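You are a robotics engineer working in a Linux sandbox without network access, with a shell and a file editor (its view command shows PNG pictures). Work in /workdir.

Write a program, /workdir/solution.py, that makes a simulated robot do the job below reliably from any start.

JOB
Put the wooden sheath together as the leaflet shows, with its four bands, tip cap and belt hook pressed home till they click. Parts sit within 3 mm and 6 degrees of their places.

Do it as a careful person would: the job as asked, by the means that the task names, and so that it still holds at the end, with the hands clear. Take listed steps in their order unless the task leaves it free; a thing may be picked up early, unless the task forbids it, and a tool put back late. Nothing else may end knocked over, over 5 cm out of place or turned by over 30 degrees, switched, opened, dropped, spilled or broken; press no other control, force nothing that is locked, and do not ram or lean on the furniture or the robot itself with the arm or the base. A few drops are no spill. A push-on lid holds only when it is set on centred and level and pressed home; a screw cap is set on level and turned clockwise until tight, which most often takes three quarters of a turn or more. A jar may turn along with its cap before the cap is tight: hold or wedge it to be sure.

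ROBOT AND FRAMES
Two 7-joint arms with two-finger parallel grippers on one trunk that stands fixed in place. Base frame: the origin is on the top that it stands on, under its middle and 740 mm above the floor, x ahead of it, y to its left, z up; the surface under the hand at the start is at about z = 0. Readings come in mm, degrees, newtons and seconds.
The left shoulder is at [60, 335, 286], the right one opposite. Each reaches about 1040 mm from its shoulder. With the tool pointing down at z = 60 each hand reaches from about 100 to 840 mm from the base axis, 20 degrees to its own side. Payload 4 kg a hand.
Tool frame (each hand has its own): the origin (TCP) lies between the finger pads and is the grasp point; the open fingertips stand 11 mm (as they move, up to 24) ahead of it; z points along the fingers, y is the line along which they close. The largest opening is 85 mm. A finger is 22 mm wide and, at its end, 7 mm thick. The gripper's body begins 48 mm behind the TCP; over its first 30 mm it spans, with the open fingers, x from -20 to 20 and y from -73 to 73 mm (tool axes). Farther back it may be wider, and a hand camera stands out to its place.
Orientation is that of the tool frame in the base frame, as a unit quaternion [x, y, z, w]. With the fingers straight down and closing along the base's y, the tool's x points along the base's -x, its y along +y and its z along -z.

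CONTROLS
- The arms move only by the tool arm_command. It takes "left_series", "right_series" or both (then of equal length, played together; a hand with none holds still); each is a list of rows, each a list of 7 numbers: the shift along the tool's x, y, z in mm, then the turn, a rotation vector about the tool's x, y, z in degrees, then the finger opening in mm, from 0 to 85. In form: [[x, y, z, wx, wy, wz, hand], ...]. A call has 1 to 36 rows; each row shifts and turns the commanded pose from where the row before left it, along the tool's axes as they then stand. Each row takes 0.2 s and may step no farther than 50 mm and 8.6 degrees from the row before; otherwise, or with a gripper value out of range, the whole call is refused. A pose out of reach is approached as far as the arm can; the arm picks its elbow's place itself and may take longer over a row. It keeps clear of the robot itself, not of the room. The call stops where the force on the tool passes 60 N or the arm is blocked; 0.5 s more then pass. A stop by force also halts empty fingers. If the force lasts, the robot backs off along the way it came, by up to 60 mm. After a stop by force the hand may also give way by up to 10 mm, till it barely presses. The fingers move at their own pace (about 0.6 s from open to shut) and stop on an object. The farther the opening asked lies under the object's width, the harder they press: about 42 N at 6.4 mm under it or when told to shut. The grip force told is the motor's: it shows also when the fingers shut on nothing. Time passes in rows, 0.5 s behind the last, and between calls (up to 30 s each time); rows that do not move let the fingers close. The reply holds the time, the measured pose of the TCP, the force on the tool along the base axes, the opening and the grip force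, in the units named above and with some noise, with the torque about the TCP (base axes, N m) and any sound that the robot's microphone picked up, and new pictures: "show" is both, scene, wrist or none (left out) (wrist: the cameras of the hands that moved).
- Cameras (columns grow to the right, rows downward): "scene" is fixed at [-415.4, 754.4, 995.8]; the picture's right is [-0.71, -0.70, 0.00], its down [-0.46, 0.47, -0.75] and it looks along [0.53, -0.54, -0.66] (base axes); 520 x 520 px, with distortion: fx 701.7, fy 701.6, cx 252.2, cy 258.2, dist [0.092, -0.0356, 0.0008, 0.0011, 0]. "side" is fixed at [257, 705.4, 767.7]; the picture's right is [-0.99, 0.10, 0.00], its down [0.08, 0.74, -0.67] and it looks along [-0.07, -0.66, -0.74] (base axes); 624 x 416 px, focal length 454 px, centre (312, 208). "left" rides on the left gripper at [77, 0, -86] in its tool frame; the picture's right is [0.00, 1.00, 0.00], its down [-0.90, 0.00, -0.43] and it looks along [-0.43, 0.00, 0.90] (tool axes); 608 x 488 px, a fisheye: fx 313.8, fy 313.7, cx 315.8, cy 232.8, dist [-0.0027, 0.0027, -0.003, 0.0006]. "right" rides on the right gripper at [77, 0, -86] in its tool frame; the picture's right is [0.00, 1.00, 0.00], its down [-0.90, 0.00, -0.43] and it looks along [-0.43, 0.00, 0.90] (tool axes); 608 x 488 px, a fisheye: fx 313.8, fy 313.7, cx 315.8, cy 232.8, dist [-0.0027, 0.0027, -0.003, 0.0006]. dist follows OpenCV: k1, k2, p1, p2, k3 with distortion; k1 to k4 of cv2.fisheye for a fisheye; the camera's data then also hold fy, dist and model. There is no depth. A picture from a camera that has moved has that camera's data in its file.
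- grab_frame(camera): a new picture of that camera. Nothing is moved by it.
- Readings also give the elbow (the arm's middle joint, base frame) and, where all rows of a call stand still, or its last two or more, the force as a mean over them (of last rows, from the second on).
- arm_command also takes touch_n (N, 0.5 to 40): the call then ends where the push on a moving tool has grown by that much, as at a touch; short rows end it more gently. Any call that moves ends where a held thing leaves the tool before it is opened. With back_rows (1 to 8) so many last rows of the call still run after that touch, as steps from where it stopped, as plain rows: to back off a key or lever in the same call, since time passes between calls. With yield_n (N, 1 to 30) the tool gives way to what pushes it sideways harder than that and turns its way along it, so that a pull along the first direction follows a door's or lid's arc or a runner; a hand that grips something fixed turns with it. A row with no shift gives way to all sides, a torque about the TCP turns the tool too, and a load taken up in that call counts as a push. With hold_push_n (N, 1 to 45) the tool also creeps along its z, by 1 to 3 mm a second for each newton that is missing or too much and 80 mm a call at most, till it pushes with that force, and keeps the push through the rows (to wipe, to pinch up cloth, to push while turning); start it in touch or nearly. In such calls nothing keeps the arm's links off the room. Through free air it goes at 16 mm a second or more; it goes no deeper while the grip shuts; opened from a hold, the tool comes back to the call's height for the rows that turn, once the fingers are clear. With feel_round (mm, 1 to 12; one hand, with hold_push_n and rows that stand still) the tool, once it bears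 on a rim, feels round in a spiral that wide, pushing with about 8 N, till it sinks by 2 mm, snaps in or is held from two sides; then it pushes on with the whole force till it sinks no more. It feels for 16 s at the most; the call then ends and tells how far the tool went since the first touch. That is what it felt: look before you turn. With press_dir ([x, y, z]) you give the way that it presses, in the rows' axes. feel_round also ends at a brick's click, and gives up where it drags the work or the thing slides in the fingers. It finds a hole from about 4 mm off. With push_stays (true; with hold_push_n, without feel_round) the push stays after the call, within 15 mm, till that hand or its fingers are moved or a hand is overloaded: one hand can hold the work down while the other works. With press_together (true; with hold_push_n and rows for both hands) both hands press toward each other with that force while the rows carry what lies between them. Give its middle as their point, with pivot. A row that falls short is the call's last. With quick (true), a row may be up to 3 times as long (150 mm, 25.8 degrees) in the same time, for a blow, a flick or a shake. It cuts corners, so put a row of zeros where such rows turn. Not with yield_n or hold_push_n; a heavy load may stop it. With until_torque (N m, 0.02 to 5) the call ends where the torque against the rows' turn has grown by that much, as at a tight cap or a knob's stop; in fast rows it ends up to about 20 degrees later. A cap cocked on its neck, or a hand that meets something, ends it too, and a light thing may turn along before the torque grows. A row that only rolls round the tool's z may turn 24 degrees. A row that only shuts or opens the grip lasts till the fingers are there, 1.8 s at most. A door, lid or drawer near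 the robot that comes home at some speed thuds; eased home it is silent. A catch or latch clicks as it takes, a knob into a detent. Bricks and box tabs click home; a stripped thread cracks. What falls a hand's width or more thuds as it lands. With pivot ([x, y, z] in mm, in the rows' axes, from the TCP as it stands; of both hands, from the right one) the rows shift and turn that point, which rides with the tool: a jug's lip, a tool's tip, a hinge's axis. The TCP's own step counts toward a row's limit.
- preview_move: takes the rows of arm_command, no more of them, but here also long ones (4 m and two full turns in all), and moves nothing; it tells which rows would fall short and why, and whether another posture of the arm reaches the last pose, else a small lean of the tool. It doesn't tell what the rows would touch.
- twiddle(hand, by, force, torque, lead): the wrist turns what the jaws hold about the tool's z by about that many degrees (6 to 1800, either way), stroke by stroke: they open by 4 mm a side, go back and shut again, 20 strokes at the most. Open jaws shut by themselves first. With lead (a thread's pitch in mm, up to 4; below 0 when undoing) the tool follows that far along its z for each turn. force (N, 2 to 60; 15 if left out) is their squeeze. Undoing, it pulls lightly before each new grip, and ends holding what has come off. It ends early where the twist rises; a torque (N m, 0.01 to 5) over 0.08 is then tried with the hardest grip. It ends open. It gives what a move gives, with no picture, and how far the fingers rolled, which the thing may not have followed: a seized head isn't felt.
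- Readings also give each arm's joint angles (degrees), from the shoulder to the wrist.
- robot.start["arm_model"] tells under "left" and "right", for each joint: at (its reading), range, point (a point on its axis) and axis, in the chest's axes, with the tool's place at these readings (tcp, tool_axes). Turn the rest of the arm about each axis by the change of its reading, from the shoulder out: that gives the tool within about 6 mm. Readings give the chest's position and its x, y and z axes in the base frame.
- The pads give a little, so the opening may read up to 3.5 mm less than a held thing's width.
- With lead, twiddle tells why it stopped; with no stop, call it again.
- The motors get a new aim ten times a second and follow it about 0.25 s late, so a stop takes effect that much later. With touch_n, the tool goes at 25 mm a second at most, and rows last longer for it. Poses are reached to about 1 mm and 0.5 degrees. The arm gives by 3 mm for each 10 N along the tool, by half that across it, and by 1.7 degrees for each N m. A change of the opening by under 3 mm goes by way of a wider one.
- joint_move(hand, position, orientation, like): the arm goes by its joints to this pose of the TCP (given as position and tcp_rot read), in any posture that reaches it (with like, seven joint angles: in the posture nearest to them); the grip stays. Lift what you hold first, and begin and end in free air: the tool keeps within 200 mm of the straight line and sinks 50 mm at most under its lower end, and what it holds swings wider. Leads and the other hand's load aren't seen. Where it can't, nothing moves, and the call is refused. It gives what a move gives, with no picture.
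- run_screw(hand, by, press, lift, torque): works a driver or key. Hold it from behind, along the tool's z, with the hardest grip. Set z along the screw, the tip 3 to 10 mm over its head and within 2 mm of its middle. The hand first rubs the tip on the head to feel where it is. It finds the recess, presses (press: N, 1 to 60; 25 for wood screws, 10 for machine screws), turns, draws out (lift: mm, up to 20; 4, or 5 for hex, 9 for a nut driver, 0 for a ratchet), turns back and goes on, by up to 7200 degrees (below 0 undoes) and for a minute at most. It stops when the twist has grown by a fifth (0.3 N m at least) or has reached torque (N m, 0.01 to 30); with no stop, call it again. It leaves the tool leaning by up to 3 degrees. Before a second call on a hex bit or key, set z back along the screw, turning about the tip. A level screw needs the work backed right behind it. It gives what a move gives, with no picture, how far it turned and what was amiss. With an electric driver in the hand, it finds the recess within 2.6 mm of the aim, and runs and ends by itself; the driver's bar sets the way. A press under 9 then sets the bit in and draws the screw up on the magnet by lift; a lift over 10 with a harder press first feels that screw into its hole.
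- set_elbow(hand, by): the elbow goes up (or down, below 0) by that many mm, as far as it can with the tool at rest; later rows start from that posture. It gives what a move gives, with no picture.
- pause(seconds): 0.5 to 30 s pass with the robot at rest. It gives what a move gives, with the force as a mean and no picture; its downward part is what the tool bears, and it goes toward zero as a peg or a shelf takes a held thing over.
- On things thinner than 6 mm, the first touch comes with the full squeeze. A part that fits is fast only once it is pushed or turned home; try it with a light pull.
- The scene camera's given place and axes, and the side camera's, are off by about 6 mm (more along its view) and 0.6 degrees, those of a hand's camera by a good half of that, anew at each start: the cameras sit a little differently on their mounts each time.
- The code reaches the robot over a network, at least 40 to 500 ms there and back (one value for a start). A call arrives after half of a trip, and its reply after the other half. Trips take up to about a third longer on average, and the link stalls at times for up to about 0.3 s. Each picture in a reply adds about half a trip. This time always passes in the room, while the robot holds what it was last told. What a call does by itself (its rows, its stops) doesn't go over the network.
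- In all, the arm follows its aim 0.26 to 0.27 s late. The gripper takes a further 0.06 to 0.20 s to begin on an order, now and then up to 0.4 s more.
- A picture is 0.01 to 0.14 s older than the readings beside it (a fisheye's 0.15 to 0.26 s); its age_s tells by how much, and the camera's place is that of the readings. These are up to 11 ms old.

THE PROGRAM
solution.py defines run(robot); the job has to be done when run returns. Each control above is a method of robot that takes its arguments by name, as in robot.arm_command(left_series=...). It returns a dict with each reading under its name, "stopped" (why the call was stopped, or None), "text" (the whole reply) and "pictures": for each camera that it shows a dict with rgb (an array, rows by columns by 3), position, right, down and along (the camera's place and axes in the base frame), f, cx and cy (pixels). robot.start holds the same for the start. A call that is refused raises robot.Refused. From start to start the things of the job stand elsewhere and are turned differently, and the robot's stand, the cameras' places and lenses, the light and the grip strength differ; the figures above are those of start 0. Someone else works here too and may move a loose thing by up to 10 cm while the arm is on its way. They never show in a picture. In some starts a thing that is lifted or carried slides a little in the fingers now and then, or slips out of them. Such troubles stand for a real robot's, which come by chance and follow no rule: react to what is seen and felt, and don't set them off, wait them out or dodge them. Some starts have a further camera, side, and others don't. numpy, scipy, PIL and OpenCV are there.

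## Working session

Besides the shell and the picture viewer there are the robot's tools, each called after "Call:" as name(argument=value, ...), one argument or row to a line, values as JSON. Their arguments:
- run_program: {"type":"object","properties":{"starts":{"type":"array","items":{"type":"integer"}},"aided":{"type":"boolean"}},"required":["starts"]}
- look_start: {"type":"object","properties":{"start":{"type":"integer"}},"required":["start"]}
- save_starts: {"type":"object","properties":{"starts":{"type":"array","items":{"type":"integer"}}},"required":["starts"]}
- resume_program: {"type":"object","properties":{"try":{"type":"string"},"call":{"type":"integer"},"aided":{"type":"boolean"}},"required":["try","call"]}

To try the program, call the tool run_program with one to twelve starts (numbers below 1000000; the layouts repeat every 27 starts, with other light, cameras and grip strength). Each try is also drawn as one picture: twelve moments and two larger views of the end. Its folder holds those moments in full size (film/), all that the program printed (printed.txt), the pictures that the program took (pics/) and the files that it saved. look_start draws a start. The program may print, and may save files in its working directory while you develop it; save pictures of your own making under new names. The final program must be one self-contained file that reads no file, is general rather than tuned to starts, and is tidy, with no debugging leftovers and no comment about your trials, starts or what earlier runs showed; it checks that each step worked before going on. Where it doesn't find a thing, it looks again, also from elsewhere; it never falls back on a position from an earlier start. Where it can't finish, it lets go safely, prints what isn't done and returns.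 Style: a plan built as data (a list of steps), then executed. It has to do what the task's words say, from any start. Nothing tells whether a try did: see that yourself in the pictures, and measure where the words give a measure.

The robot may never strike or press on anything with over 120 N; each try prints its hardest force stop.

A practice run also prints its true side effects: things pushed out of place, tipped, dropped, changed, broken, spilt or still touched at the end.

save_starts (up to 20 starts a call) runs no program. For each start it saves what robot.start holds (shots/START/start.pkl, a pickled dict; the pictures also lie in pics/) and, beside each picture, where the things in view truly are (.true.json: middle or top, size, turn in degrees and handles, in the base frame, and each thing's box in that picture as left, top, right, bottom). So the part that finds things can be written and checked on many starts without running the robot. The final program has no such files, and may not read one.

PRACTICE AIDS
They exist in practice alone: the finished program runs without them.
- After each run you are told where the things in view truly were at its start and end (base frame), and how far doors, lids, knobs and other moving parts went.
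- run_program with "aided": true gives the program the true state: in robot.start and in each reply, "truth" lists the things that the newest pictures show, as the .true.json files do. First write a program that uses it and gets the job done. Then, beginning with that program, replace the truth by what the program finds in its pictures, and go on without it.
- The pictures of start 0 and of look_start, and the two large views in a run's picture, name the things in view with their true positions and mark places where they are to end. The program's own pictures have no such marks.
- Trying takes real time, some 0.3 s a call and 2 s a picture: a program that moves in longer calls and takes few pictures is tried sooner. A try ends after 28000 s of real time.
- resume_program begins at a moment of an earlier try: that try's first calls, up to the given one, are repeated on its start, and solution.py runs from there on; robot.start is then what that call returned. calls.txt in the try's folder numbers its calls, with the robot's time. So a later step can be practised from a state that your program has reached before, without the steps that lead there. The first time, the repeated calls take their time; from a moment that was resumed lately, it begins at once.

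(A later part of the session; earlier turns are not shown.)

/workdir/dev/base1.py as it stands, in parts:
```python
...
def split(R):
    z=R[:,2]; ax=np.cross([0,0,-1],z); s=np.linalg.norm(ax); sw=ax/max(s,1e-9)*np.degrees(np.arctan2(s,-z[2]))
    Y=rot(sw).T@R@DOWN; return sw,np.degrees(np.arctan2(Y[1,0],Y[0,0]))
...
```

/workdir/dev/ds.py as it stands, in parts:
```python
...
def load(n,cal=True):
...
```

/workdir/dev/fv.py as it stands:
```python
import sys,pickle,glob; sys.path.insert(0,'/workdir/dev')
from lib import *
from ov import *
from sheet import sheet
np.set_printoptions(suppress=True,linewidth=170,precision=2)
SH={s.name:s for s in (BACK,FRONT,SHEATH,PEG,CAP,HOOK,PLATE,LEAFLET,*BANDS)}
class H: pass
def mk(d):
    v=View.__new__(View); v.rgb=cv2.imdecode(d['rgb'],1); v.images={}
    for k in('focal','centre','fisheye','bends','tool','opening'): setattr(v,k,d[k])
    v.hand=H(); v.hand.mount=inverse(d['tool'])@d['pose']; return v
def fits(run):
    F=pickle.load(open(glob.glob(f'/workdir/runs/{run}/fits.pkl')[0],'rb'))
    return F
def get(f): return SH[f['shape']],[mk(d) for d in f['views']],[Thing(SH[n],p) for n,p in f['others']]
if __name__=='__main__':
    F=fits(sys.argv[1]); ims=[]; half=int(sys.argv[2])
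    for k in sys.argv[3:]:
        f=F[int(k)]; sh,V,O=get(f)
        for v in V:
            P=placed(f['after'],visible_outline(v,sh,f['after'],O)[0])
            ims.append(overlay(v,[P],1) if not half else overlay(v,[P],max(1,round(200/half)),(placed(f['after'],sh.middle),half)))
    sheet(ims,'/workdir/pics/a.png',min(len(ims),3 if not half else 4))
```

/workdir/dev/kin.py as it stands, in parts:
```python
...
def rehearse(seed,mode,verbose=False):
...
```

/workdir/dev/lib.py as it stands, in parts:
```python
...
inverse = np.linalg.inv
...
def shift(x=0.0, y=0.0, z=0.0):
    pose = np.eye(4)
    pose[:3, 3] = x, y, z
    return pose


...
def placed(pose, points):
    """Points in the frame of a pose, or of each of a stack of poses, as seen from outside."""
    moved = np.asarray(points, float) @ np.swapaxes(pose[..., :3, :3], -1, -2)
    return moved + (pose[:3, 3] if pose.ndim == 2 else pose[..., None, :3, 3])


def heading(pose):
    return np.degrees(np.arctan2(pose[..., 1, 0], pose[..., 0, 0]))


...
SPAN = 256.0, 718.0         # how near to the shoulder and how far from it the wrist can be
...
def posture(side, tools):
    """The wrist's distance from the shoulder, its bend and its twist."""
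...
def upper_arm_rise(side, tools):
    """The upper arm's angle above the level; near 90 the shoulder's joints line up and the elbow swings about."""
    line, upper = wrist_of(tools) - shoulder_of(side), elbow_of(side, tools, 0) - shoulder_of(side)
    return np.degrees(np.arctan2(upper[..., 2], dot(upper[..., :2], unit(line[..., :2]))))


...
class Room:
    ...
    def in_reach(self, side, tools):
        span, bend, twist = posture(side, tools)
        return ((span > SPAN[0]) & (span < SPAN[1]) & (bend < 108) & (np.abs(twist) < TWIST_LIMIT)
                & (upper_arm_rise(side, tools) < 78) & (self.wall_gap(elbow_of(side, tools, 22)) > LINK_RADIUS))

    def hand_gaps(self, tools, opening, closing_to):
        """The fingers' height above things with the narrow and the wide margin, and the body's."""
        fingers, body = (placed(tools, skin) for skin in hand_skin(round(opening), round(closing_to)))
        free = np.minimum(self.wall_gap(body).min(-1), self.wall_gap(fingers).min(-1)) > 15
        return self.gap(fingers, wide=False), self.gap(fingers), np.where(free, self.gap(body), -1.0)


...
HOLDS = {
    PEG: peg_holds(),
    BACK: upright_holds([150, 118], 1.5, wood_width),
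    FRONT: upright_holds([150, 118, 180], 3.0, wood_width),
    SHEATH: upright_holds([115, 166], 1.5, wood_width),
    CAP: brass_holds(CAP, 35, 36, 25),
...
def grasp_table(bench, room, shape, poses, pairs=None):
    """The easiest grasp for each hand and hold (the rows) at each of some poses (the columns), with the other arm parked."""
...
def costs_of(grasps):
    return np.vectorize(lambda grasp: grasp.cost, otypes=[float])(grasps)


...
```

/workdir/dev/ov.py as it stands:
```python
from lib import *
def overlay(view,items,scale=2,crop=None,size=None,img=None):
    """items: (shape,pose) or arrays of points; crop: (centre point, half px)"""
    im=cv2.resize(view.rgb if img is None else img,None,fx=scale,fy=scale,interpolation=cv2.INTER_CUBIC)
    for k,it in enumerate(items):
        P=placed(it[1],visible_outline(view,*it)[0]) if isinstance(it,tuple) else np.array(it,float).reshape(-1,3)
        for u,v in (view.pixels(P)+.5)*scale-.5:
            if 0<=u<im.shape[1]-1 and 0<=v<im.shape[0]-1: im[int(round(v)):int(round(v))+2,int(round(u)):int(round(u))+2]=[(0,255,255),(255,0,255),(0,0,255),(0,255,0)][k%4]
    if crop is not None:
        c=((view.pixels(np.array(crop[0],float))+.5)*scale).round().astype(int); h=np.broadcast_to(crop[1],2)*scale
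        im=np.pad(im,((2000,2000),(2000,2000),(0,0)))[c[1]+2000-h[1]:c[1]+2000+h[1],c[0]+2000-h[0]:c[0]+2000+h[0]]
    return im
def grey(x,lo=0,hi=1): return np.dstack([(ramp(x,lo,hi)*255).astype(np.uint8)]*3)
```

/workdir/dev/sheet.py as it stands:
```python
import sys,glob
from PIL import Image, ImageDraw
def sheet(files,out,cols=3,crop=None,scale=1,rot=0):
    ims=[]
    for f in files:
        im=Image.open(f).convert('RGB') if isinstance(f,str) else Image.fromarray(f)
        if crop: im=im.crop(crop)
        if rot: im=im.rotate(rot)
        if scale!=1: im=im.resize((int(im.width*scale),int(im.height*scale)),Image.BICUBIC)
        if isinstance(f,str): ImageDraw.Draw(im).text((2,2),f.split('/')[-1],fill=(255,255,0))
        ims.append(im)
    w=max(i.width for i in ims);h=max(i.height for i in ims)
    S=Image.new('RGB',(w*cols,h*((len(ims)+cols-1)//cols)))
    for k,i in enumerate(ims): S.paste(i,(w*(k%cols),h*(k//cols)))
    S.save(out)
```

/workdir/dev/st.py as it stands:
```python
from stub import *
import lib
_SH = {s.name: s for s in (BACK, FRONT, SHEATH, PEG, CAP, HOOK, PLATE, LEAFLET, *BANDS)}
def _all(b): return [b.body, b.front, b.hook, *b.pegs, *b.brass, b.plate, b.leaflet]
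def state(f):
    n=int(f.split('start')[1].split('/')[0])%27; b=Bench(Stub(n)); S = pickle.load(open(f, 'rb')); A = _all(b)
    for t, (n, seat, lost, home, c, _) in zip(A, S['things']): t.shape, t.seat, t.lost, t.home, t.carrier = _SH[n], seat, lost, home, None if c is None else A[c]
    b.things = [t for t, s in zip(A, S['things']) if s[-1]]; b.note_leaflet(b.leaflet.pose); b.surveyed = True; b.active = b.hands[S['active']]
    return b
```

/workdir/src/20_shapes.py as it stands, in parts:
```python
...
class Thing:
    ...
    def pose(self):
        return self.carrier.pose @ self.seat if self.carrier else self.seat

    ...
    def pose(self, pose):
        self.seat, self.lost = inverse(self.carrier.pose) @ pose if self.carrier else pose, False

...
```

```bash
cd /workdir; head -12 runs/032_start15/calls.txt; head -12 runs/031_start15/calls.txt; cat /tmp/kin0.txt | cut -c1-260; grep -c OK /tmp/kin1.txt; grep -v "\[\] *$" /tmp/kin1.txt | cut -c1-330
```

```text
1 2.0 s preview_move
2 5.7 s arm_command
3 8.9 s arm_command
4 9.3 s preview_move
5 13.1 s arm_command
6 16.6 s arm_command
7 20.6 s arm_command
8 20.8 s grab_frame
9 22.6 s preview_move
10 26.4 s arm_command
11 28.3 s arm_command
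12 28.8 s preview_move
1 2.0 s preview_move
2 5.7 s arm_command
3 9.1 s arm_command
4 9.5 s preview_move
5 13.3 s arm_command
6 17.0 s arm_command
7 21.0 s arm_command
8 21.4 s grab_frame
9 23.2 s preview_move
10 27.0 s arm_command
11 29.2 s arm_command
12 29.7 s preview_move
0 0 OK  25s rows 2283 takes 6 1 1 7 1 2 2 2 2 1 worst 1.2 ['put peg 4 in: no way was found to move the peg'] 
1 1 OK  9s rows 2042 takes 4 0 1 7 1 1 1 1 2 1 worst 2.3 [] 
2 2 FAIL 4s rows 402 takes 1 2 0 0 0 0 0 0 0 0 worst 0.0 ['put peg 2 in: no way was found to move the peg', 'Not done: put peg 2 in, put peg 3 in, put peg 4 in, lay the '] 
3 3 FAIL 11s rows 1686 takes 4 0 1 6 1 2 2 1 0 0 worst 1.2 ['slide tip cap on: no way was found to move the tip cap', 'Not done: slide tip cap on, press tip cap home, put the belt'] 
4 4 OK  13s rows 2084 takes 4 0 1 7 2 2 2 2 1 1 worst 1.6 [] 
5 5 OK  10s rows 1933 takes 4 0 1 7 1 2 1 2 1 1 worst 1.0 [] 
6 6 OK  19s rows 2315 takes 5 1 1 7 1 2 2 2 2 1 worst 1.4 ['put peg 4 in: no way was found to move the peg'] 
7 7 FAIL 166s rows 1190 takes 4 0 1 3 2 0 0 1 0 0 worst 2.8 ['slide band 2 on: no way was found to move the band 2', 'Not done: slide band 2 on, press band 2 home, slide band 3 o'] 
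8 8 OK  23s rows 2210 takes 4 0 1 7 2 2 2 2 2 1 worst 2.6 [] 
9 9 OK  17s rows 2185 takes 5 1 1 7 1 1 1 1 2 1 worst 2.3 ['put peg 4 in: no way was found to move the peg'] 
10 10 OK  23s rows 2217 takes 4 0 1 7 1 2 2 2 2 2 worst 1.1 [] 
11 11 OK  12s rows 1854 takes 4 0 1 7 2 1 1 1 2 1 worst 1.4 [] 
12 12 OK  15s rows 2169 takes 4 0 1 7 2 2 2 1 1 1 worst 1.8 [] 
13 13 OK  14s rows 1937 takes 4 0 1 7 1 2 2 2 1 1 worst 1.5 [] 
14 14 FAIL 3s rows 252 takes 1 0 0 0 0 0 0 0 0 0 worst 0.0 ['put peg 2 in: no way was found to move the peg', 'Not done: put peg 2 in, put peg 3 in, put peg 4 in, lay the '] 
15 15 FAIL 11s rows 1292 takes 4 0 1 4 1 2 0 0 0 0 worst 2.1 ['slide band 3 on: no way was found to move the band 3', 'Not done: slide band 3 on, press band 3 home, slide band 4 o'] 
16 16 FAIL 3s rows 297 takes 2 0 0 0 0 0 0 0 0 0 worst 0.5 ['put peg 3 in: no way was found to move the peg', 'Not done: put peg 3 in, put peg 4 in, lay the front on the p'] 
17 17 OK  13s rows 1910 takes 4 0 1 7 2 2 1 1 1 1 worst 1.2 [] 
18 18 OK  18s rows 2027 takes 5 1 1 7 1 2 2 1 1 1 worst 2.1 ['put peg 4 in: no way was found to move the peg'] 
19 19 OK  13s rows 1834 takes 4 0 1 7 1 2 1 2 1 1 worst 1.0 [] 
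20 20 FAIL 6s rows 391 takes 2 1 0 0 0 0 0 0 0 1 worst 0.0 ['put peg 3 in: no way was found to move the peg', 'Not done: put peg 3 in, put peg 4 in, lay the front on the p'] 
21 21 FAIL 5s rows 425 takes 2 1 0 0 0 0 0 0 0 0 worst 0.0 ['put peg 3 in: no way was found to move the peg', 'Not done: put peg 3 in, put peg 4 in, lay the front on the p'] 
22 22 OK  15s rows 1917 takes 4 0 1 7 1 2 2 2 1 1 worst 0.7 [] 
23 23 OK  16s rows 2048 takes 4 0 1 7 1 2 2 1 2 1 worst 2.2 [] 
24 24 FAIL 6s rows 404 takes 2 1 0 0 0 0 0 0 0 0 worst 0.3 ['put peg 3 in: no way was found to move the peg', 'make room for the fingers: no way was found to move the peg', 'Not done: make room for the fingers, put peg 3 in, put peg 4'] 
25 25 OK  57s rows 1840 takes 4 0 1 7 1 2 2 1 2 1 worst 362.1 ['slide band 3 on: no way was found to move the band 3'] 
26 26 OK  14s rows 2031 takes 4 0 1 7 1 2 2 1 1 1 worst 2.5 [] 
34
102 21 FAIL 4s rows 403 takes 2 1 0 0 0 0 0 0 0 0 worst 0.0 ['put peg 3 in: no way was found to move the peg', 'Not done: put peg 3 in, put peg 4 in, lay the front on the p']  tip cap@[203, -256, 12] peg@[173, -44, 8] front@[371, -42, 9]
104 23 FAIL 4s rows 557 takes 3 1 1 0 0 0 0 0 0 0 worst 0.6 ['put peg 4 in: no way was found to move the peg', 'Not done: put peg 4 in, lay the front on the pegs, slide ban']  front@[362, 128, 9] band 2@[131, 14, 15] belt hook@[151, 260, 13]
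105 24 FAIL 4s rows 424 takes 3 0 0 0 0 0 0 0 0 0 worst 2.4 ['put peg 3 in: no way was found to move the peg', 'Not done: put peg 3 in, put peg 4 in, lay the front on the p']  tip cap@[326, -419, 12] peg@[305, 296, 8] band 1@[238, -365, 16]
106 25 FAIL 6s rows 554 takes 4 0 1 1 0 0 0 0 0 0 worst 0.3 ['slide band 1 on: no way was found to move the band 1', 'make room for the fingers: no way was found to move the tip ', 'make room for the fingers: no way was found to move the band', 'Not done: make room for the fingers, slide band 1 on, press ']  band 3@[140, -428, 1
108 0 OK  23s rows 2340 takes 6 1 1 7 1 2 2 2 2 1 worst 1.2 ['put peg 4 in: no way was found to move the peg']  band 4@[246, -111, 13] band 1@[357, -133, 16] band 2@[164, -102, 15]
110 2 FAIL 4s rows 446 takes 1 2 0 0 0 0 0 0 0 0 worst 0.3 ['put peg 2 in: no way was found to move the peg', 'Not done: put peg 2 in, put peg 3 in, put peg 4 in, lay the ']  tip cap@[380, -405, 12] peg@[260, 534, 8] band 3@[139, -202, 14]
111 3 FAIL 12s rows 1690 takes 4 0 1 6 1 2 2 1 0 0 worst 1.5 ['slide tip cap on: no way was found to move the tip cap', 'Not done: slide tip cap on, press tip cap home, put the belt']  front@[294, 25, 9] band 1@[388, -260, 15] belt hook@[108, 47, 13]
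114 6 OK  22s rows 2342 takes 5 1 1 7 1 2 2 2 2 1 worst 1.4 ['put peg 4 in: no way was found to move the peg']  band 3@[299, 227, 14] front@[588, -20, 9] band 1@[268, -5, 16]
115 7 FAIL 184s rows 1252 takes 4 0 1 3 2 0 0 1 0 0 worst 2.8 ['slide band 2 on: no way was found to move the band 2', 'Not done: slide band 2 on, press band 2 home, slide band 3 o']  peg@[322, 241, 8] band 3@[137, -413, 14] band 1@[219, -400, 16]
117 9 OK  21s rows 2232 takes 5 1 1 7 1 2 1 1 2 1 worst 2.3 ['put peg 4 in: no way was found to move the peg']  front@[612, 8, 9] belt hook@[766, 298, 13] band 2@[373, 141, 15]
122 14 FAIL 2s rows 254 takes 1 0 0 0 0 0 0 0 0 0 worst 0.0 ['put peg 2 in: no way was found to move the peg', 'Not done: put peg 2 in, put peg 3 in, put peg 4 in, lay the ']  belt hook@[927, -84, 13] band 2@[421, 222, 15]
123 15 FAIL 11s rows 1317 takes 4 0 1 4 1 2 0 0 0 0 worst 2.1 ['slide band 3 on: no way was found to move the band 3', 'Not done: slide band 3 on, press band 3 home, slide band 4 o']  tip cap@[165, -512, 12] peg@[101, 15, 8] belt hook@[129, 46, 13]
124 16 FAIL 3s rows 295 takes 2 0 0 0 0 0 0 0 0 0 worst 0.5 ['put peg 3 in: no way was found to move the peg', 'Not done: put peg 3 in, put peg 4 in, lay the front on the p']  band 4@[392, -88, 13] tip cap@[196, 120, 12] band 1@[270, -71, 15]
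128 20 FAIL 6s rows 475 takes 2 1 0 0 0 0 0 0 0 1 worst 2.7 ['put peg 3 in: no way was found to move the peg', 'Not done: put peg 3 in, put peg 4 in, lay the front on the p']  peg@[393, -171, 8] band 4@[683, -79, 13]
132 24 FAIL 5s rows 425 takes 3 0 0 0 0 0 0 0 0 0 worst 0.6 ['put peg 3 in: no way was found to move the peg', 'Not done: put peg 3 in, put peg 4 in, lay the front on the p']  band 4@[214, -192, 13] peg@[331, 200, 8] front@[300, -70, 9]
133 25 FAIL 232s rows 1289 takes 4 0 1 4 2 2 0 0 0 0 worst 0.6 ['slide band 3 on: no way was found to move the band 3', 'Not done: slide band 3 on, press band 3 home, slide band 4 o']  band 3@[131, -292, 14] band 1@[325, -338, 16] belt hook@[322, 366, 13]
135 0 OK  26s rows 2285 takes 6 1 1 7 1 2 2 2 2 1 worst 1.2 ['put peg 4 in: no way was found to move the peg']  peg@[125, 172, 8] band 3@[132, -119, 14] peg@[156, 33, 8]
136 1 OK  10s rows 2131 takes 4 1 1 7 1 1 1 1 2 1 worst 2.3 ['put peg 2 in: no way was found to move the peg']  peg@[804, 74, 8] back@[651, 93, 5] front@[585, -75, 9]
137 2 FAIL 6s rows 570 takes 1 2 0 0 0 0 0 0 0 1 worst 0.8 ['put peg 2 in: no way was found to move the peg', 'Not done: put peg 2 in, put peg 3 in, put peg 4 in, lay the ']  belt hook@[311, 275, 13] band 2@[42, -112, 15] peg@[70, 79, 8]
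138 3 FAIL 12s rows 1700 takes 4 0 1 6 1 2 2 1 0 0 worst 1.2 ['slide tip cap on: no way was found to move the tip cap', 'Not done: slide tip cap on, press tip cap home, put the belt']  peg@[115, 187, 8] band 3@[131, -87, 14] band 1@[384, -198, 16]
139 4 OK  22s rows 2232 takes 4 1 1 7 2 2 2 2 1 1 worst 31.6 ['put peg 1 in: no way was found to move the peg']  peg@[474, 241, 8] band 4@[280, -234, 13] back@[186, 78, 6]
141 6 OK  25s rows 2423 takes 5 1 1 7 2 2 2 2 2 1 worst 1.8 ['put peg 4 in: no way was found to move the peg']  band 2@[323, 75, 15] band 1@[294, 77, 15] tip cap@[165, 3, 12]
142 7 FAIL 3s rows 367 takes 2 0 0 0 0 0 0 0 0 0 worst 0.5 ['put peg 3 in: no way was found to move the peg', 'Not done: put peg 3 in, put peg 4 in, lay the front on the p']  tip cap@[293, -534, 12] band 1@[154, -307, 15] back@[139, -31, 6]
144 9 OK  17s rows 2312 takes 5 1 1 7 2 1 1 1 2 1 worst 1.9 ['put peg 4 in: no way was found to move the peg']  peg@[895, -105, 8] band 1@[215, 21, 15]
149 14 FAIL 2s rows 261 takes 1 0 0 0 0 0 0 0 0 0 worst 0.0 ['put peg 2 in: no way was found to move the peg', 'Not done: put peg 2 in, put peg 3 in, put peg 4 in, lay the ']  band 2@[297, 251, 15] band 3@[301, 58, 14]
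150 15 FAIL 10s rows 1273 takes 4 0 1 4 1 2 0 0 0 0 worst 0.9 ['slide band 3 on: no way was found to move the band 3', 'Not done: slide band 3 on, press band 3 home, slide band 4 o']  peg@[430, 40, 8] band 2@[169, -195, 15] back@[220, 17, 6]
151 16 FAIL 2s rows 232 takes 1 0 0 0 0 0 0 0 0 0 worst 0.0 ['put peg 2 in: no way was found to move the peg', 'Not done: put peg 2 in, put peg 3 in, put peg 4 in, lay the ']  front@[557, -62, 9] band 4@[369, 15, 13] peg@[707, 47, 8]
152 17 OK  11s rows 1988 takes 4 1 1 7 2 2 1 1 1 1 worst 2.8 ['put peg 1 in: no way was found to move the peg']  belt hook@[162, 119, 13] back@[210, -129, 6] peg@[462, -65, 8]
153 18 FAIL 12s rows 1089 takes 5 1 1 3 1 0 0 0 0 0 worst 2.1 ['put peg 4 in: no way was found to move the peg', 'slide band 2 on: no way was found to move the band 2', 'make room for the fingers: no way was found to move the band', 'Not done: make room for the fingers, slide band 2 on, press ']  peg@[87, -78, 8] band 3@[64, -25
```

```bash
cd /workdir/dev && export OMP_NUM_THREADS=1 OPENBLAS_NUM_THREADS=1; cat > k3.py <<'P'
from kin import *
L.MOST_TRIES=1
class Halt(BaseException): pass
rf=L.fetch
def fetch(b,t,ends):
    try: return rf(b,t,ends)
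    except L.Trouble as e:
        room=b.room(t); print('  ',t.shape.name,t.middle,'heading',round(heading(t.pose)),'local',placed(inverse(b.body.pose),t.middle),'ends',costs_of(ends).min(),'setbacks',len(b.setbacks))
        for h in b.hands:
            tools=np.array([t.pose@tw@hold.pose for tw in t.shape.twins for hold in L.HOLDS[t.shape]]); W=np.array([hold.width for tw in t.shape.twins for hold in L.HOLDS[t.shape]])
            ok=(tools[:,2,2]<-0.48)&(np.abs(tools[:,2,1])<0.05); tools=tools[ok]; W=W[ok]
            span,bend,tw=posture(h.side,tools); rise=upper_arm_rise(h.side,tools); r=room.in_reach(h.side,tools)&room.in_reach(h.side,shift(z=45)@tools)
            g=np.array([room.hand_gaps(T,w+8,w) for T,w in zip(tools,W)])
            print('     ',h.name,len(tools),'span ok',((span>SPAN[0])&(span<SPAN[1])).sum(),f'({span.min():.0f}-{span.max():.0f})','reach',r.sum(),'fingers',(g[:,0]>0.2).sum(),'body',(g[:,2]>2).sum(),'reach&fingers',(r&(g[:,0]>0.2)).sum(),'all',(r&(g[:,0]>0.2)&(g[:,2]>2)).sum(),'table',np.isfinite(costs_of(grasp_table(b,room,t.shape,[t.pose],[(h,o) for o in L.HOLDS[t.shape]]))).sum())
        raise Halt
L.fetch=fetch
for s in sys.argv[2:]:
    print(s)
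    try: rehearse(int(s),int(sys.argv[1]))
    except Halt: pass
P
python k3.py 0 2 3 7 14 15 16 20 21 24 25; grep -c OK /tmp/kin2.txt; wc -l /tmp/kin2.txt
```

```text
2
3
7
14
15
16
20
21
24
25
14
27 /tmp/kin2.txt
```

```bash
cd /workdir/dev && export OMP_NUM_THREADS=1 OPENBLAS_NUM_THREADS=1; sed -i 's/rehearse(int(s),int(sys.argv\[1\]))/rehearse(int(s),int(sys.argv[1]),True)/' k3.py; python k3.py 0 2 3 7 14 15 16 20 21 24 25
```

```text
2
   peg [279.  341.    7.8] heading 78 local [-34.2  63.7   7.8] ends 4.071487044166541e-05 setbacks 0
      left 240 span ok 123 (36-525) reach 98 fingers 0 body 174 reach&fingers 0 all 0 table 0
      right 240 span ok 121 (438-1009) reach 96 fingers 0 body 174 reach&fingers 0 all 0 table 0
3
   tip cap [ 154.  -315.    11.9] heading -70 local [ 639.  -218.8   10.1] ends 0.0 setbacks 0
      left 18 span ok 9 (436-930) reach 4 fingers 0 body 1 reach&fingers 0 all 0 table 0
      right 18 span ok 3 (108-316) reach 1 fingers 0 body 1 reach&fingers 0 all 0 table 0
7
   band 2 [ 170.  -334.    14.6] heading -94 local [-250.1   86.6   12.8] ends 0.0 setbacks 12
      left 20 span ok 11 (423-957) reach 5 fingers 4 body 1 reach&fingers 2 all 1 table 1
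      right 20 span ok 4 (119-324) reach 1 fingers 4 body 1 reach&fingers 1 all 0 table 0
14
   peg [890.  107.    7.8] heading 122 local [-75.3   7.    7.8] ends 2.111274824161471e-06 setbacks 0
      left 240 span ok 36 (582-1159) reach 20 fingers 0 body 204 reach&fingers 0 all 0 table 0
      right 240 span ok 10 (660-1238) reach 5 fingers 0 body 204 reach&fingers 0 all 0 table 0
15
   band 3 [ 150.  -383.    13.8] heading -109 local [ 527.  -222.8   12. ] ends 0.0 setbacks 1
      left 20 span ok 9 (498-988) reach 5 fingers 1 body 0 reach&fingers 0 all 0 table 0
      right 20 span ok 4 (112-329) reach 1 fingers 1 body 0 reach&fingers 0 all 0 table 0
16
   peg [943.   36.    7.8] heading -145 local [-106.    47.2    7.8] ends 0.8500000453368514 setbacks 0
      left 240 span ok 12 (654-1229) reach 6 fingers 0 body 208 reach&fingers 0 all 0 table 0
      right 240 span ok 6 (677-1255) reach 3 fingers 0 body 208 reach&fingers 0 all 0 table 0
20
   peg [159.  -78.    7.8] heading 131 local [-51.    9.8   7.8] ends 5.296321448627568e-06 setbacks 0
      left 240 span ok 217 (179-726) reach 183 fingers 0 body 142 reach&fingers 0 all 0 table 0
      right 240 span ok 167 (59-580) reach 140 fingers 0 body 142 reach&fingers 0 all 0 table 0
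21
   peg [266.  235.    7.8] heading 101 local [-68.7  44.2   7.8] ends 0.3000000002858946 setbacks 0
      left 240 span ok 130 (44-534) reach 102 fingers 0 body 171 reach&fingers 0 all 0 table 0
      right 240 span ok 179 (336-906) reach 159 fingers 0 body 171 reach&fingers 0 all 0 table 0
24
   peg [326.  240.    7.8] heading 136 local [-72.6  96.1   7.8] ends 0.0005922925130170998 setbacks 0
      left 240 span ok 172 (69-586) reach 147 fingers 0 body 175 reach&fingers 0 all 0 table 0
      right 240 span ok 171 (363-933) reach 146 fingers 0 body 175 reach&fingers 0 all 0 table 0
25
   band 3 [ 158.  -356.    13.8] heading -76 local [ 460.  -174.8   12. ] ends 0.0 setbacks 12
      left 20 span ok 11 (432-982) reach 5 fingers 7 body 7 reach&fingers 0 all 0 table 0
      right 20 span ok 4 (106-351) reach 1 fingers 7 body 7 reach&fingers 1 all 1 table 1
```

```bash
cd /workdir && grep -n "peg.*27[0-9]\.[0-9] *34[0-9]\|take @" runs/031_start2/trace.txt | cut -c1-200 | head -20; cd dev; python - <<'P'
from st import *
import glob
for n,run,p in((2,'031_start2',(279,341,8)),(14,'026_start14',(890,107,8))):
    f=sorted(glob.glob(f'/workdir/runs/{run}/state_*'),key=lambda s:int(s.split('_')[-1][:-4]))
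    S=pickle.load(open(f[0],'rb'))['things']; print(n,'plate',S[12][1][:3,3],heading(S[12][1]),'peg in plate',placed(inverse(S[12][1]),p),[None if t[1] is None else t[1][:3,3] for t in S[3:7]])
P
```

```text
18:    recognise peg @124 [278.2 339.2   7.0] 0.72 [279.3 340.7   7.8] yaw 105 up 1
23:  take @137 peg left lean 30 w6 open 22 cost 2.8 at [279.3 321.5  27.7] yaw 90
24:    fit#6 confirm peg support 0.47 d [0.4 0.6 0.0] [0.0 0.0 0.8] at [278.7 341.1   7.8] 90.70 T [279 341   8] -22 0
28:  take @148 peg left lean 15 w6 open 22 cost 0.3 at [229.4 486.8  34.5] yaw -135
36:  take @163 peg right lean -0 w6 open 22 cost 0.3 at [ 79.8 153.6  33.4] yaw -91
52:  take @194 peg right lean 0 w6 open 22 cost 0.0 at [151.4 111.8  33.4] yaw -103
71:  take @230 peg right lean 15 w6 open 22 cost 0.3 at [195.7 269.0  45.5] yaw -163
76:  take @238 peg left lean -60 w6 open 22 cost 1.8 at [206.9 508.6  22.0] yaw 136
84:  take @261 peg right lean -0 w6 open 22 cost 0.3 at [385.4 115.4  33.4] yaw -135
102:  take @300 peg right lean 15 w6 open 22 cost 0.3 at [195.7 267.6  45.5] yaw -150
109:  take @316 peg right lean 15 w6 open 22 cost 0.3 at [195.9 267.5  45.5] yaw -150
116:  take @332 peg right lean 15 w6 open 22 cost 0.3 at [195.4 267.3  45.5] yaw -149
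139:    recognise peg @457 [280.0 342.8   7.0] 0.63 [278.6 340.7   7.8] yaw -1 up 1
141:  take @457 peg left lean 30 w6 open 22 cost 2.9 at [278.2 321.5  27.7] yaw 89
142:    fit#31 confirm peg support 0.65 d [ 0.3 -0.4  0.0] [0.0 0.0 0.2] at [278.9 341.0   7.8] 89.19 T [279 341   8] -22 0
2 plate [272.4 389.9   0. ] -0.08822940847329029 peg in plate [  6.7 -48.9   8. ] [array([279.3, 340.7,   7.8]), array([229.7, 487.1,   7.8]), array([ 79.9, 160.1,   7.8]), array([152.9, 118.1,   7.8])]Traceback (most recent call last):
  File "<stdin>", line 5, in <module>
IndexError: list index out of range
```

```bash
cd /workdir && python dev/fv.py 031_start2 0 6 31; grep -n "plate" runs/*/trace.txt | grep fit# | cut -c1-170 | head -40; sed -n 22,30p runs/031_start2/trace.txt | cut -c1-150;  sed -n 141,160p runs/031_start2/trace.txt | cut -c1-150
```

```text
runs/027_start13/trace.txt:48:    fit#5 find_plate plate support 0.18 d [ 0.9 -0.9 -0.0] [-0.0 -0.0  0.4] at [273.4 339.1  11.0]
runs/029_start13/trace.txt:10:    fit#5 find_plate plate support 0.26 d [-0.1 -0.2  0.0] [-0.0 -0.0  0.0] at [272.4 339.8  11.0] 0.01 T [279 284   8] 173 0
runs/029_start3/trace.txt:10:    fit#5 find_plate plate support 0.23 d [1.9 0.1 0.0] [0.0 0.0 0.0] at [271.9 390.1  11.0] 0.04 T [223 287   8] 39 0
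runs/030_start1/trace.txt:10:    fit#5 find_plate plate support 0.17 d [ 0.0  0.9 -0.0] [0.0 0.0 0.3] at [890.9  27.5  11.0] -89.70 T [825  47   8] -152 0
runs/030_start1/trace.txt:68:    fit#17 find_plate plate support 0.17 d [-0.1  0.5 -0.0] [ 0.0 -0.0  0.4] at [890.5  27.6  11.0] -89.58 T [826  47   8] -158 0
runs/030_start1/trace.txt:126:    fit#29 find_plate plate support 0.16 d [-0.2  1.2 -0.0] [ 0.0 -0.0  0.2] at [891.2  27.7  11.0] -89.83 T [826  48   8] -135 0
runs/030_start1/trace.txt:676:    fit#114 find_plate plate support 0.17 d [-0.5  0.4 -0.0] [ 0.0 -0.0  0.6] at [890.4  28.0  11.0] -89.43 T [693 246  14] -134 0
runs/030_start1/trace.txt:762:    fit#127 find_plate plate support 0.19 d [ 0.0  0.7 -0.0] [ 0.0 -0.0  0.2] at [890.7  27.5  11.0] -89.79 T [693 246  14] -134 0
runs/030_start1/trace.txt:883:    fit#145 find_plate plate support 0.15 d [ 0.3  1.1 -0.0] [ 0.0 -0.0  0.3] at [891.1  27.2  11.0] -89.75 T [693 246  14] -134 0
runs/030_start1/trace.txt:1006:    fit#163 find_plate plate support 0.17 d [ 0.2  0.9 -0.0] [ 0.0 -0.0  0.3] at [890.9  27.3  11.0] -89.66 T [693 246  14] -134 0
runs/030_start3/trace.txt:10:    fit#5 find_plate plate support 0.22 d [ 0.4  0.2 -0.0] [-0.0 -0.0 -0.2] at [272.9 390.2  11.0] -0.20 T [223 287   8] 39 0
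runs/030_start3/trace.txt:44:    fit#11 find_plate plate support 0.18 d [ 2.0  0.6 -0.0] [ 0.0 -0.0  0.3] at [272.0 390.6  11.0] 0.31 T [223 287   8] 39 0
runs/030_start3/trace.txt:103:    fit#22 find_plate plate support 0.17 d [ 0.4 -0.1 -0.0] [ 0.0 -0.0 -0.0] at [272.9 389.9  11.0] -0.03 T [223 287   8] 39 0
runs/030_start3/trace.txt:136:    fit#28 find_plate plate support 0.17 d [-0.8 -0.1  0.0] [ 0.0 -0.0 -0.1] at [271.7 389.9  11.0] -0.06 T [223 287   8] 39 0
runs/031_start0/trace.txt:10:    fit#5 find_plate plate support 0.25 d [-0.3  0.1  0.0] [ 0.0 -0.0 -0.0] at [272.2 390.1  11.0] -0.00 T [244 305   3] -151 90
runs/031_start0/trace.txt:87:    fit#23 find_plate plate support 0.22 d [-0.0 -0.0  0.0] [ 0.0 -0.0  0.0] at [272.5 390.0  11.0] 0.01 T [244 305   3] -151 90
runs/031_start0/trace.txt:115:    fit#29 find_plate plate support 0.24 d [-0.2  0.2 -0.0] [-0.0 -0.0 -0.1] at [272.3 390.2  11.0] -0.13 T [244 305   3] -151 90
runs/031_start1/trace.txt:10:    fit#5 find_plate plate support 0.16 d [-0.1  0.7 -0.0] [0.0 0.0 0.4] at [890.7  27.6  11.0] -89.62 T [825  47   8] -152 0
runs/031_start1/trace.txt:108:    fit#29 find_plate plate support 0.17 d [ 0.0 -0.8 -0.0] [ 0.0 -0.0  0.2] at [891.7  27.5  11.0] -89.77 T [754  58  12] 130 0
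runs/031_start1/trace.txt:152:    fit#38 find_plate plate support 0.17 d [-0.2  0.8 -0.0] [0.0 0.0 0.5] at [890.8  27.7  11.0] -89.49 T [754  57  12] 130 0
runs/031_start10/trace.txt:10:    fit#5 find_plate plate support 0.25 d [-0.0  0.3  0.0] [0.0 0.0 0.1] at [272.5 390.3  11.0] 0.11 T [263 307   9] -160 90
runs/031_start10/trace.txt:366:    fit#50 find_plate plate support 0.26 d [0.1 0.2 0.0] [ 0.0 -0.0 -0.0] at [272.6 390.2  11.0] -0.00 T [223 316   9] -158 90
runs/031_start11/trace.txt:10:    fit#5 find_plate plate support 0.19 d [-0.6  0.1  0.0] [0.0 0.0 0.3] at [109.9 -28.1  11.0] 90.34 T [96 65  8] 170 0
runs/031_start11/trace.txt:103:    fit#23 find_plate plate support 0.22 d [-0.5  0.4  0.0] [0.0 0.0 0.0] at [109.6 -28.0  11.0] 90.01 T [206 -61  19] 15 0
runs/031_start11/trace.txt:147:    fit#31 find_plate plate support 0.22 d [-1.0  2.3 -0.0] [0.0 0.0 0.1] at [110.2 -28.5  11.0] 90.09 T [206 -61  19] 15 0
runs/031_start15/trace.txt:10:    fit#5 find_plate plate support 0.29 d [ 0.1 -0.4 -0.0] [ 0.0 -0.0  0.2] at [272.6 239.6  11.0] 0.18 T [380 196   8] 11 0
runs/031_start15/trace.txt:237:    fit#45 find_plate plate support 0.28 d [-0.4 -0.3  0.0] [0.0 0.0 0.0] at [272.1 239.7  11.0] 0.02 T [373  95  14] 103 0
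runs/031_start2/trace.txt:10:    fit#5 find_plate plate support 0.27 d [-0.1 -0.1  0.0] [ 0.0 -0.0 -0.1] at [272.4 389.9  11.0] -0.09 T [279 341   8] -22 0
runs/031_start2/trace.txt:130:    fit#30 find_plate plate support 0.23 d [-0.2  0.3 -0.0] [ 0.0 -0.0 -0.2] at [272.3 390.3  11.0] -0.21 T [279 341   8] -22 0
runs/031_start3/trace.txt:10:    fit#5 find_plate plate support 0.24 d [-0.2  0.2  0.0] [ 0.0 -0.0 -0.1] at [272.3 390.2  11.0] -0.09 T [223 287   8] 39 0
runs/031_start3/trace.txt:212:    fit#48 find_plate plate support 0.22 d [1.9 0.3 0.0] [ 0.0 -0.0 -0.0] at [271.9 390.3  11.0] -0.04 T [394 289  12] -117 0
runs/031_start4/trace.txt:10:    fit#5 find_plate plate support 0.30 d [-0.0 -0.2 -0.0] [-0.0 -0.0 -0.1] at [272.5 289.8  11.0] -0.08 T [293 404   8] 83 0
runs/031_start5/trace.txt:10:    fit#5 find_plate plate support 0.25 d [ 0.6 -0.1  0.0] [ 0.0 -0.0  0.0] at [273.1 289.9  11.0] 0.02 T [175 290   8] -109 0
runs/031_start6/trace.txt:10:    fit#5 find_plate plate support 0.24 d [-0.4  0.8 -0.0] [ 0.0 -0.0  0.1] at [890.8  27.9  11.0] -89.92 T [832  36   3] 70 90
runs/031_start6/trace.txt:99:    fit#23 find_plate plate support 0.24 d [-0.3  1.0 -0.0] [0.0 0.0 0.3] at [891.0  27.8  11.0] -89.68 T [832  36   3] 70 90
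runs/031_start8/trace.txt:10:    fit#5 find_plate plate support 0.25 d [-0.0  0.3  0.0] [ 0.0  0.0 -0.1] at [109.7 -27.5  11.0] 89.90 T [161 -47   8] 168 0
runs/031_start8/trace.txt:390:    fit#52 find_plate plate support 0.29 d [0.4 0.3 0.0] [ 0.0 -0.0  0.0] at [109.7 -27.1  11.0] 90.04 T [  57 -117   14] 16 0
runs/031_start9/trace.txt:10:    fit#5 find_plate plate support 0.32 d [ 2.3  0.5 -0.0] [0.0 0.0 0.2] at [890.5  27.7  11.0] -89.83 T [851 142   8] 92 0
runs/031_start9/trace.txt:82:    fit#23 find_plate plate support 0.30 d [-0.1  0.3 -0.0] [ 0.0 -0.0  0.3] at [890.3  27.6  11.0] -89.67 T [728  67   3] 113 90
runs/031_start9/trace.txt:115:    fit#30 find_plate plate support 0.29 d [-0.6  0.5 -0.0] [ 0.0 -0.0  0.0] at [890.5  28.1  11.0] -89.99 T [728  67   3] 113 90
== put peg 1 in @137 t=239 cpu=37
  take @137 peg left lean 30 w6 open 22 cost 2.8 at [279.3 321.5  27.7] yaw 90
    fit#6 confirm peg support 0.47 d [0.4 0.6 0.0] [0.0 0.0 0.8] at [278.7 341.1   7.8] 90.70 T [279 341   8] -22 0
  TROUBLE the peg is not where it was @144
  free_hands @144 
== put peg 1 in @148 t=259 cpu=38
  take @148 peg left lean 15 w6 open 22 cost 0.3 at [229.4 486.8  34.5] yaw -135
    fit#7 confirm peg support 0.97 d [ 0.7  0.3 -0.0] [ 0.0 -0.0 -7.3] at [229.5 486.4   7.8] -142.59 T [230 487   8] -44 0
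      153 l [231.0 486.9  36.6] F [-0.1  0.6  0.2] w 22.4 touch 
  take @457 peg left lean 30 w6 open 22 cost 2.9 at [278.2 321.5  27.7] yaw 89
    fit#31 confirm peg support 0.65 d [ 0.3 -0.4  0.0] [0.0 0.0 0.2] at [278.9 341.0   7.8] 89.19 T [279 341   8] -22 0
      465 l [278.9 324.1  31.6] F [0.4 0.4 3.9] w 22.0 touch ['row 5 (left hand): force']
  TROUBLE the fingers met something on their way to the peg @465
```

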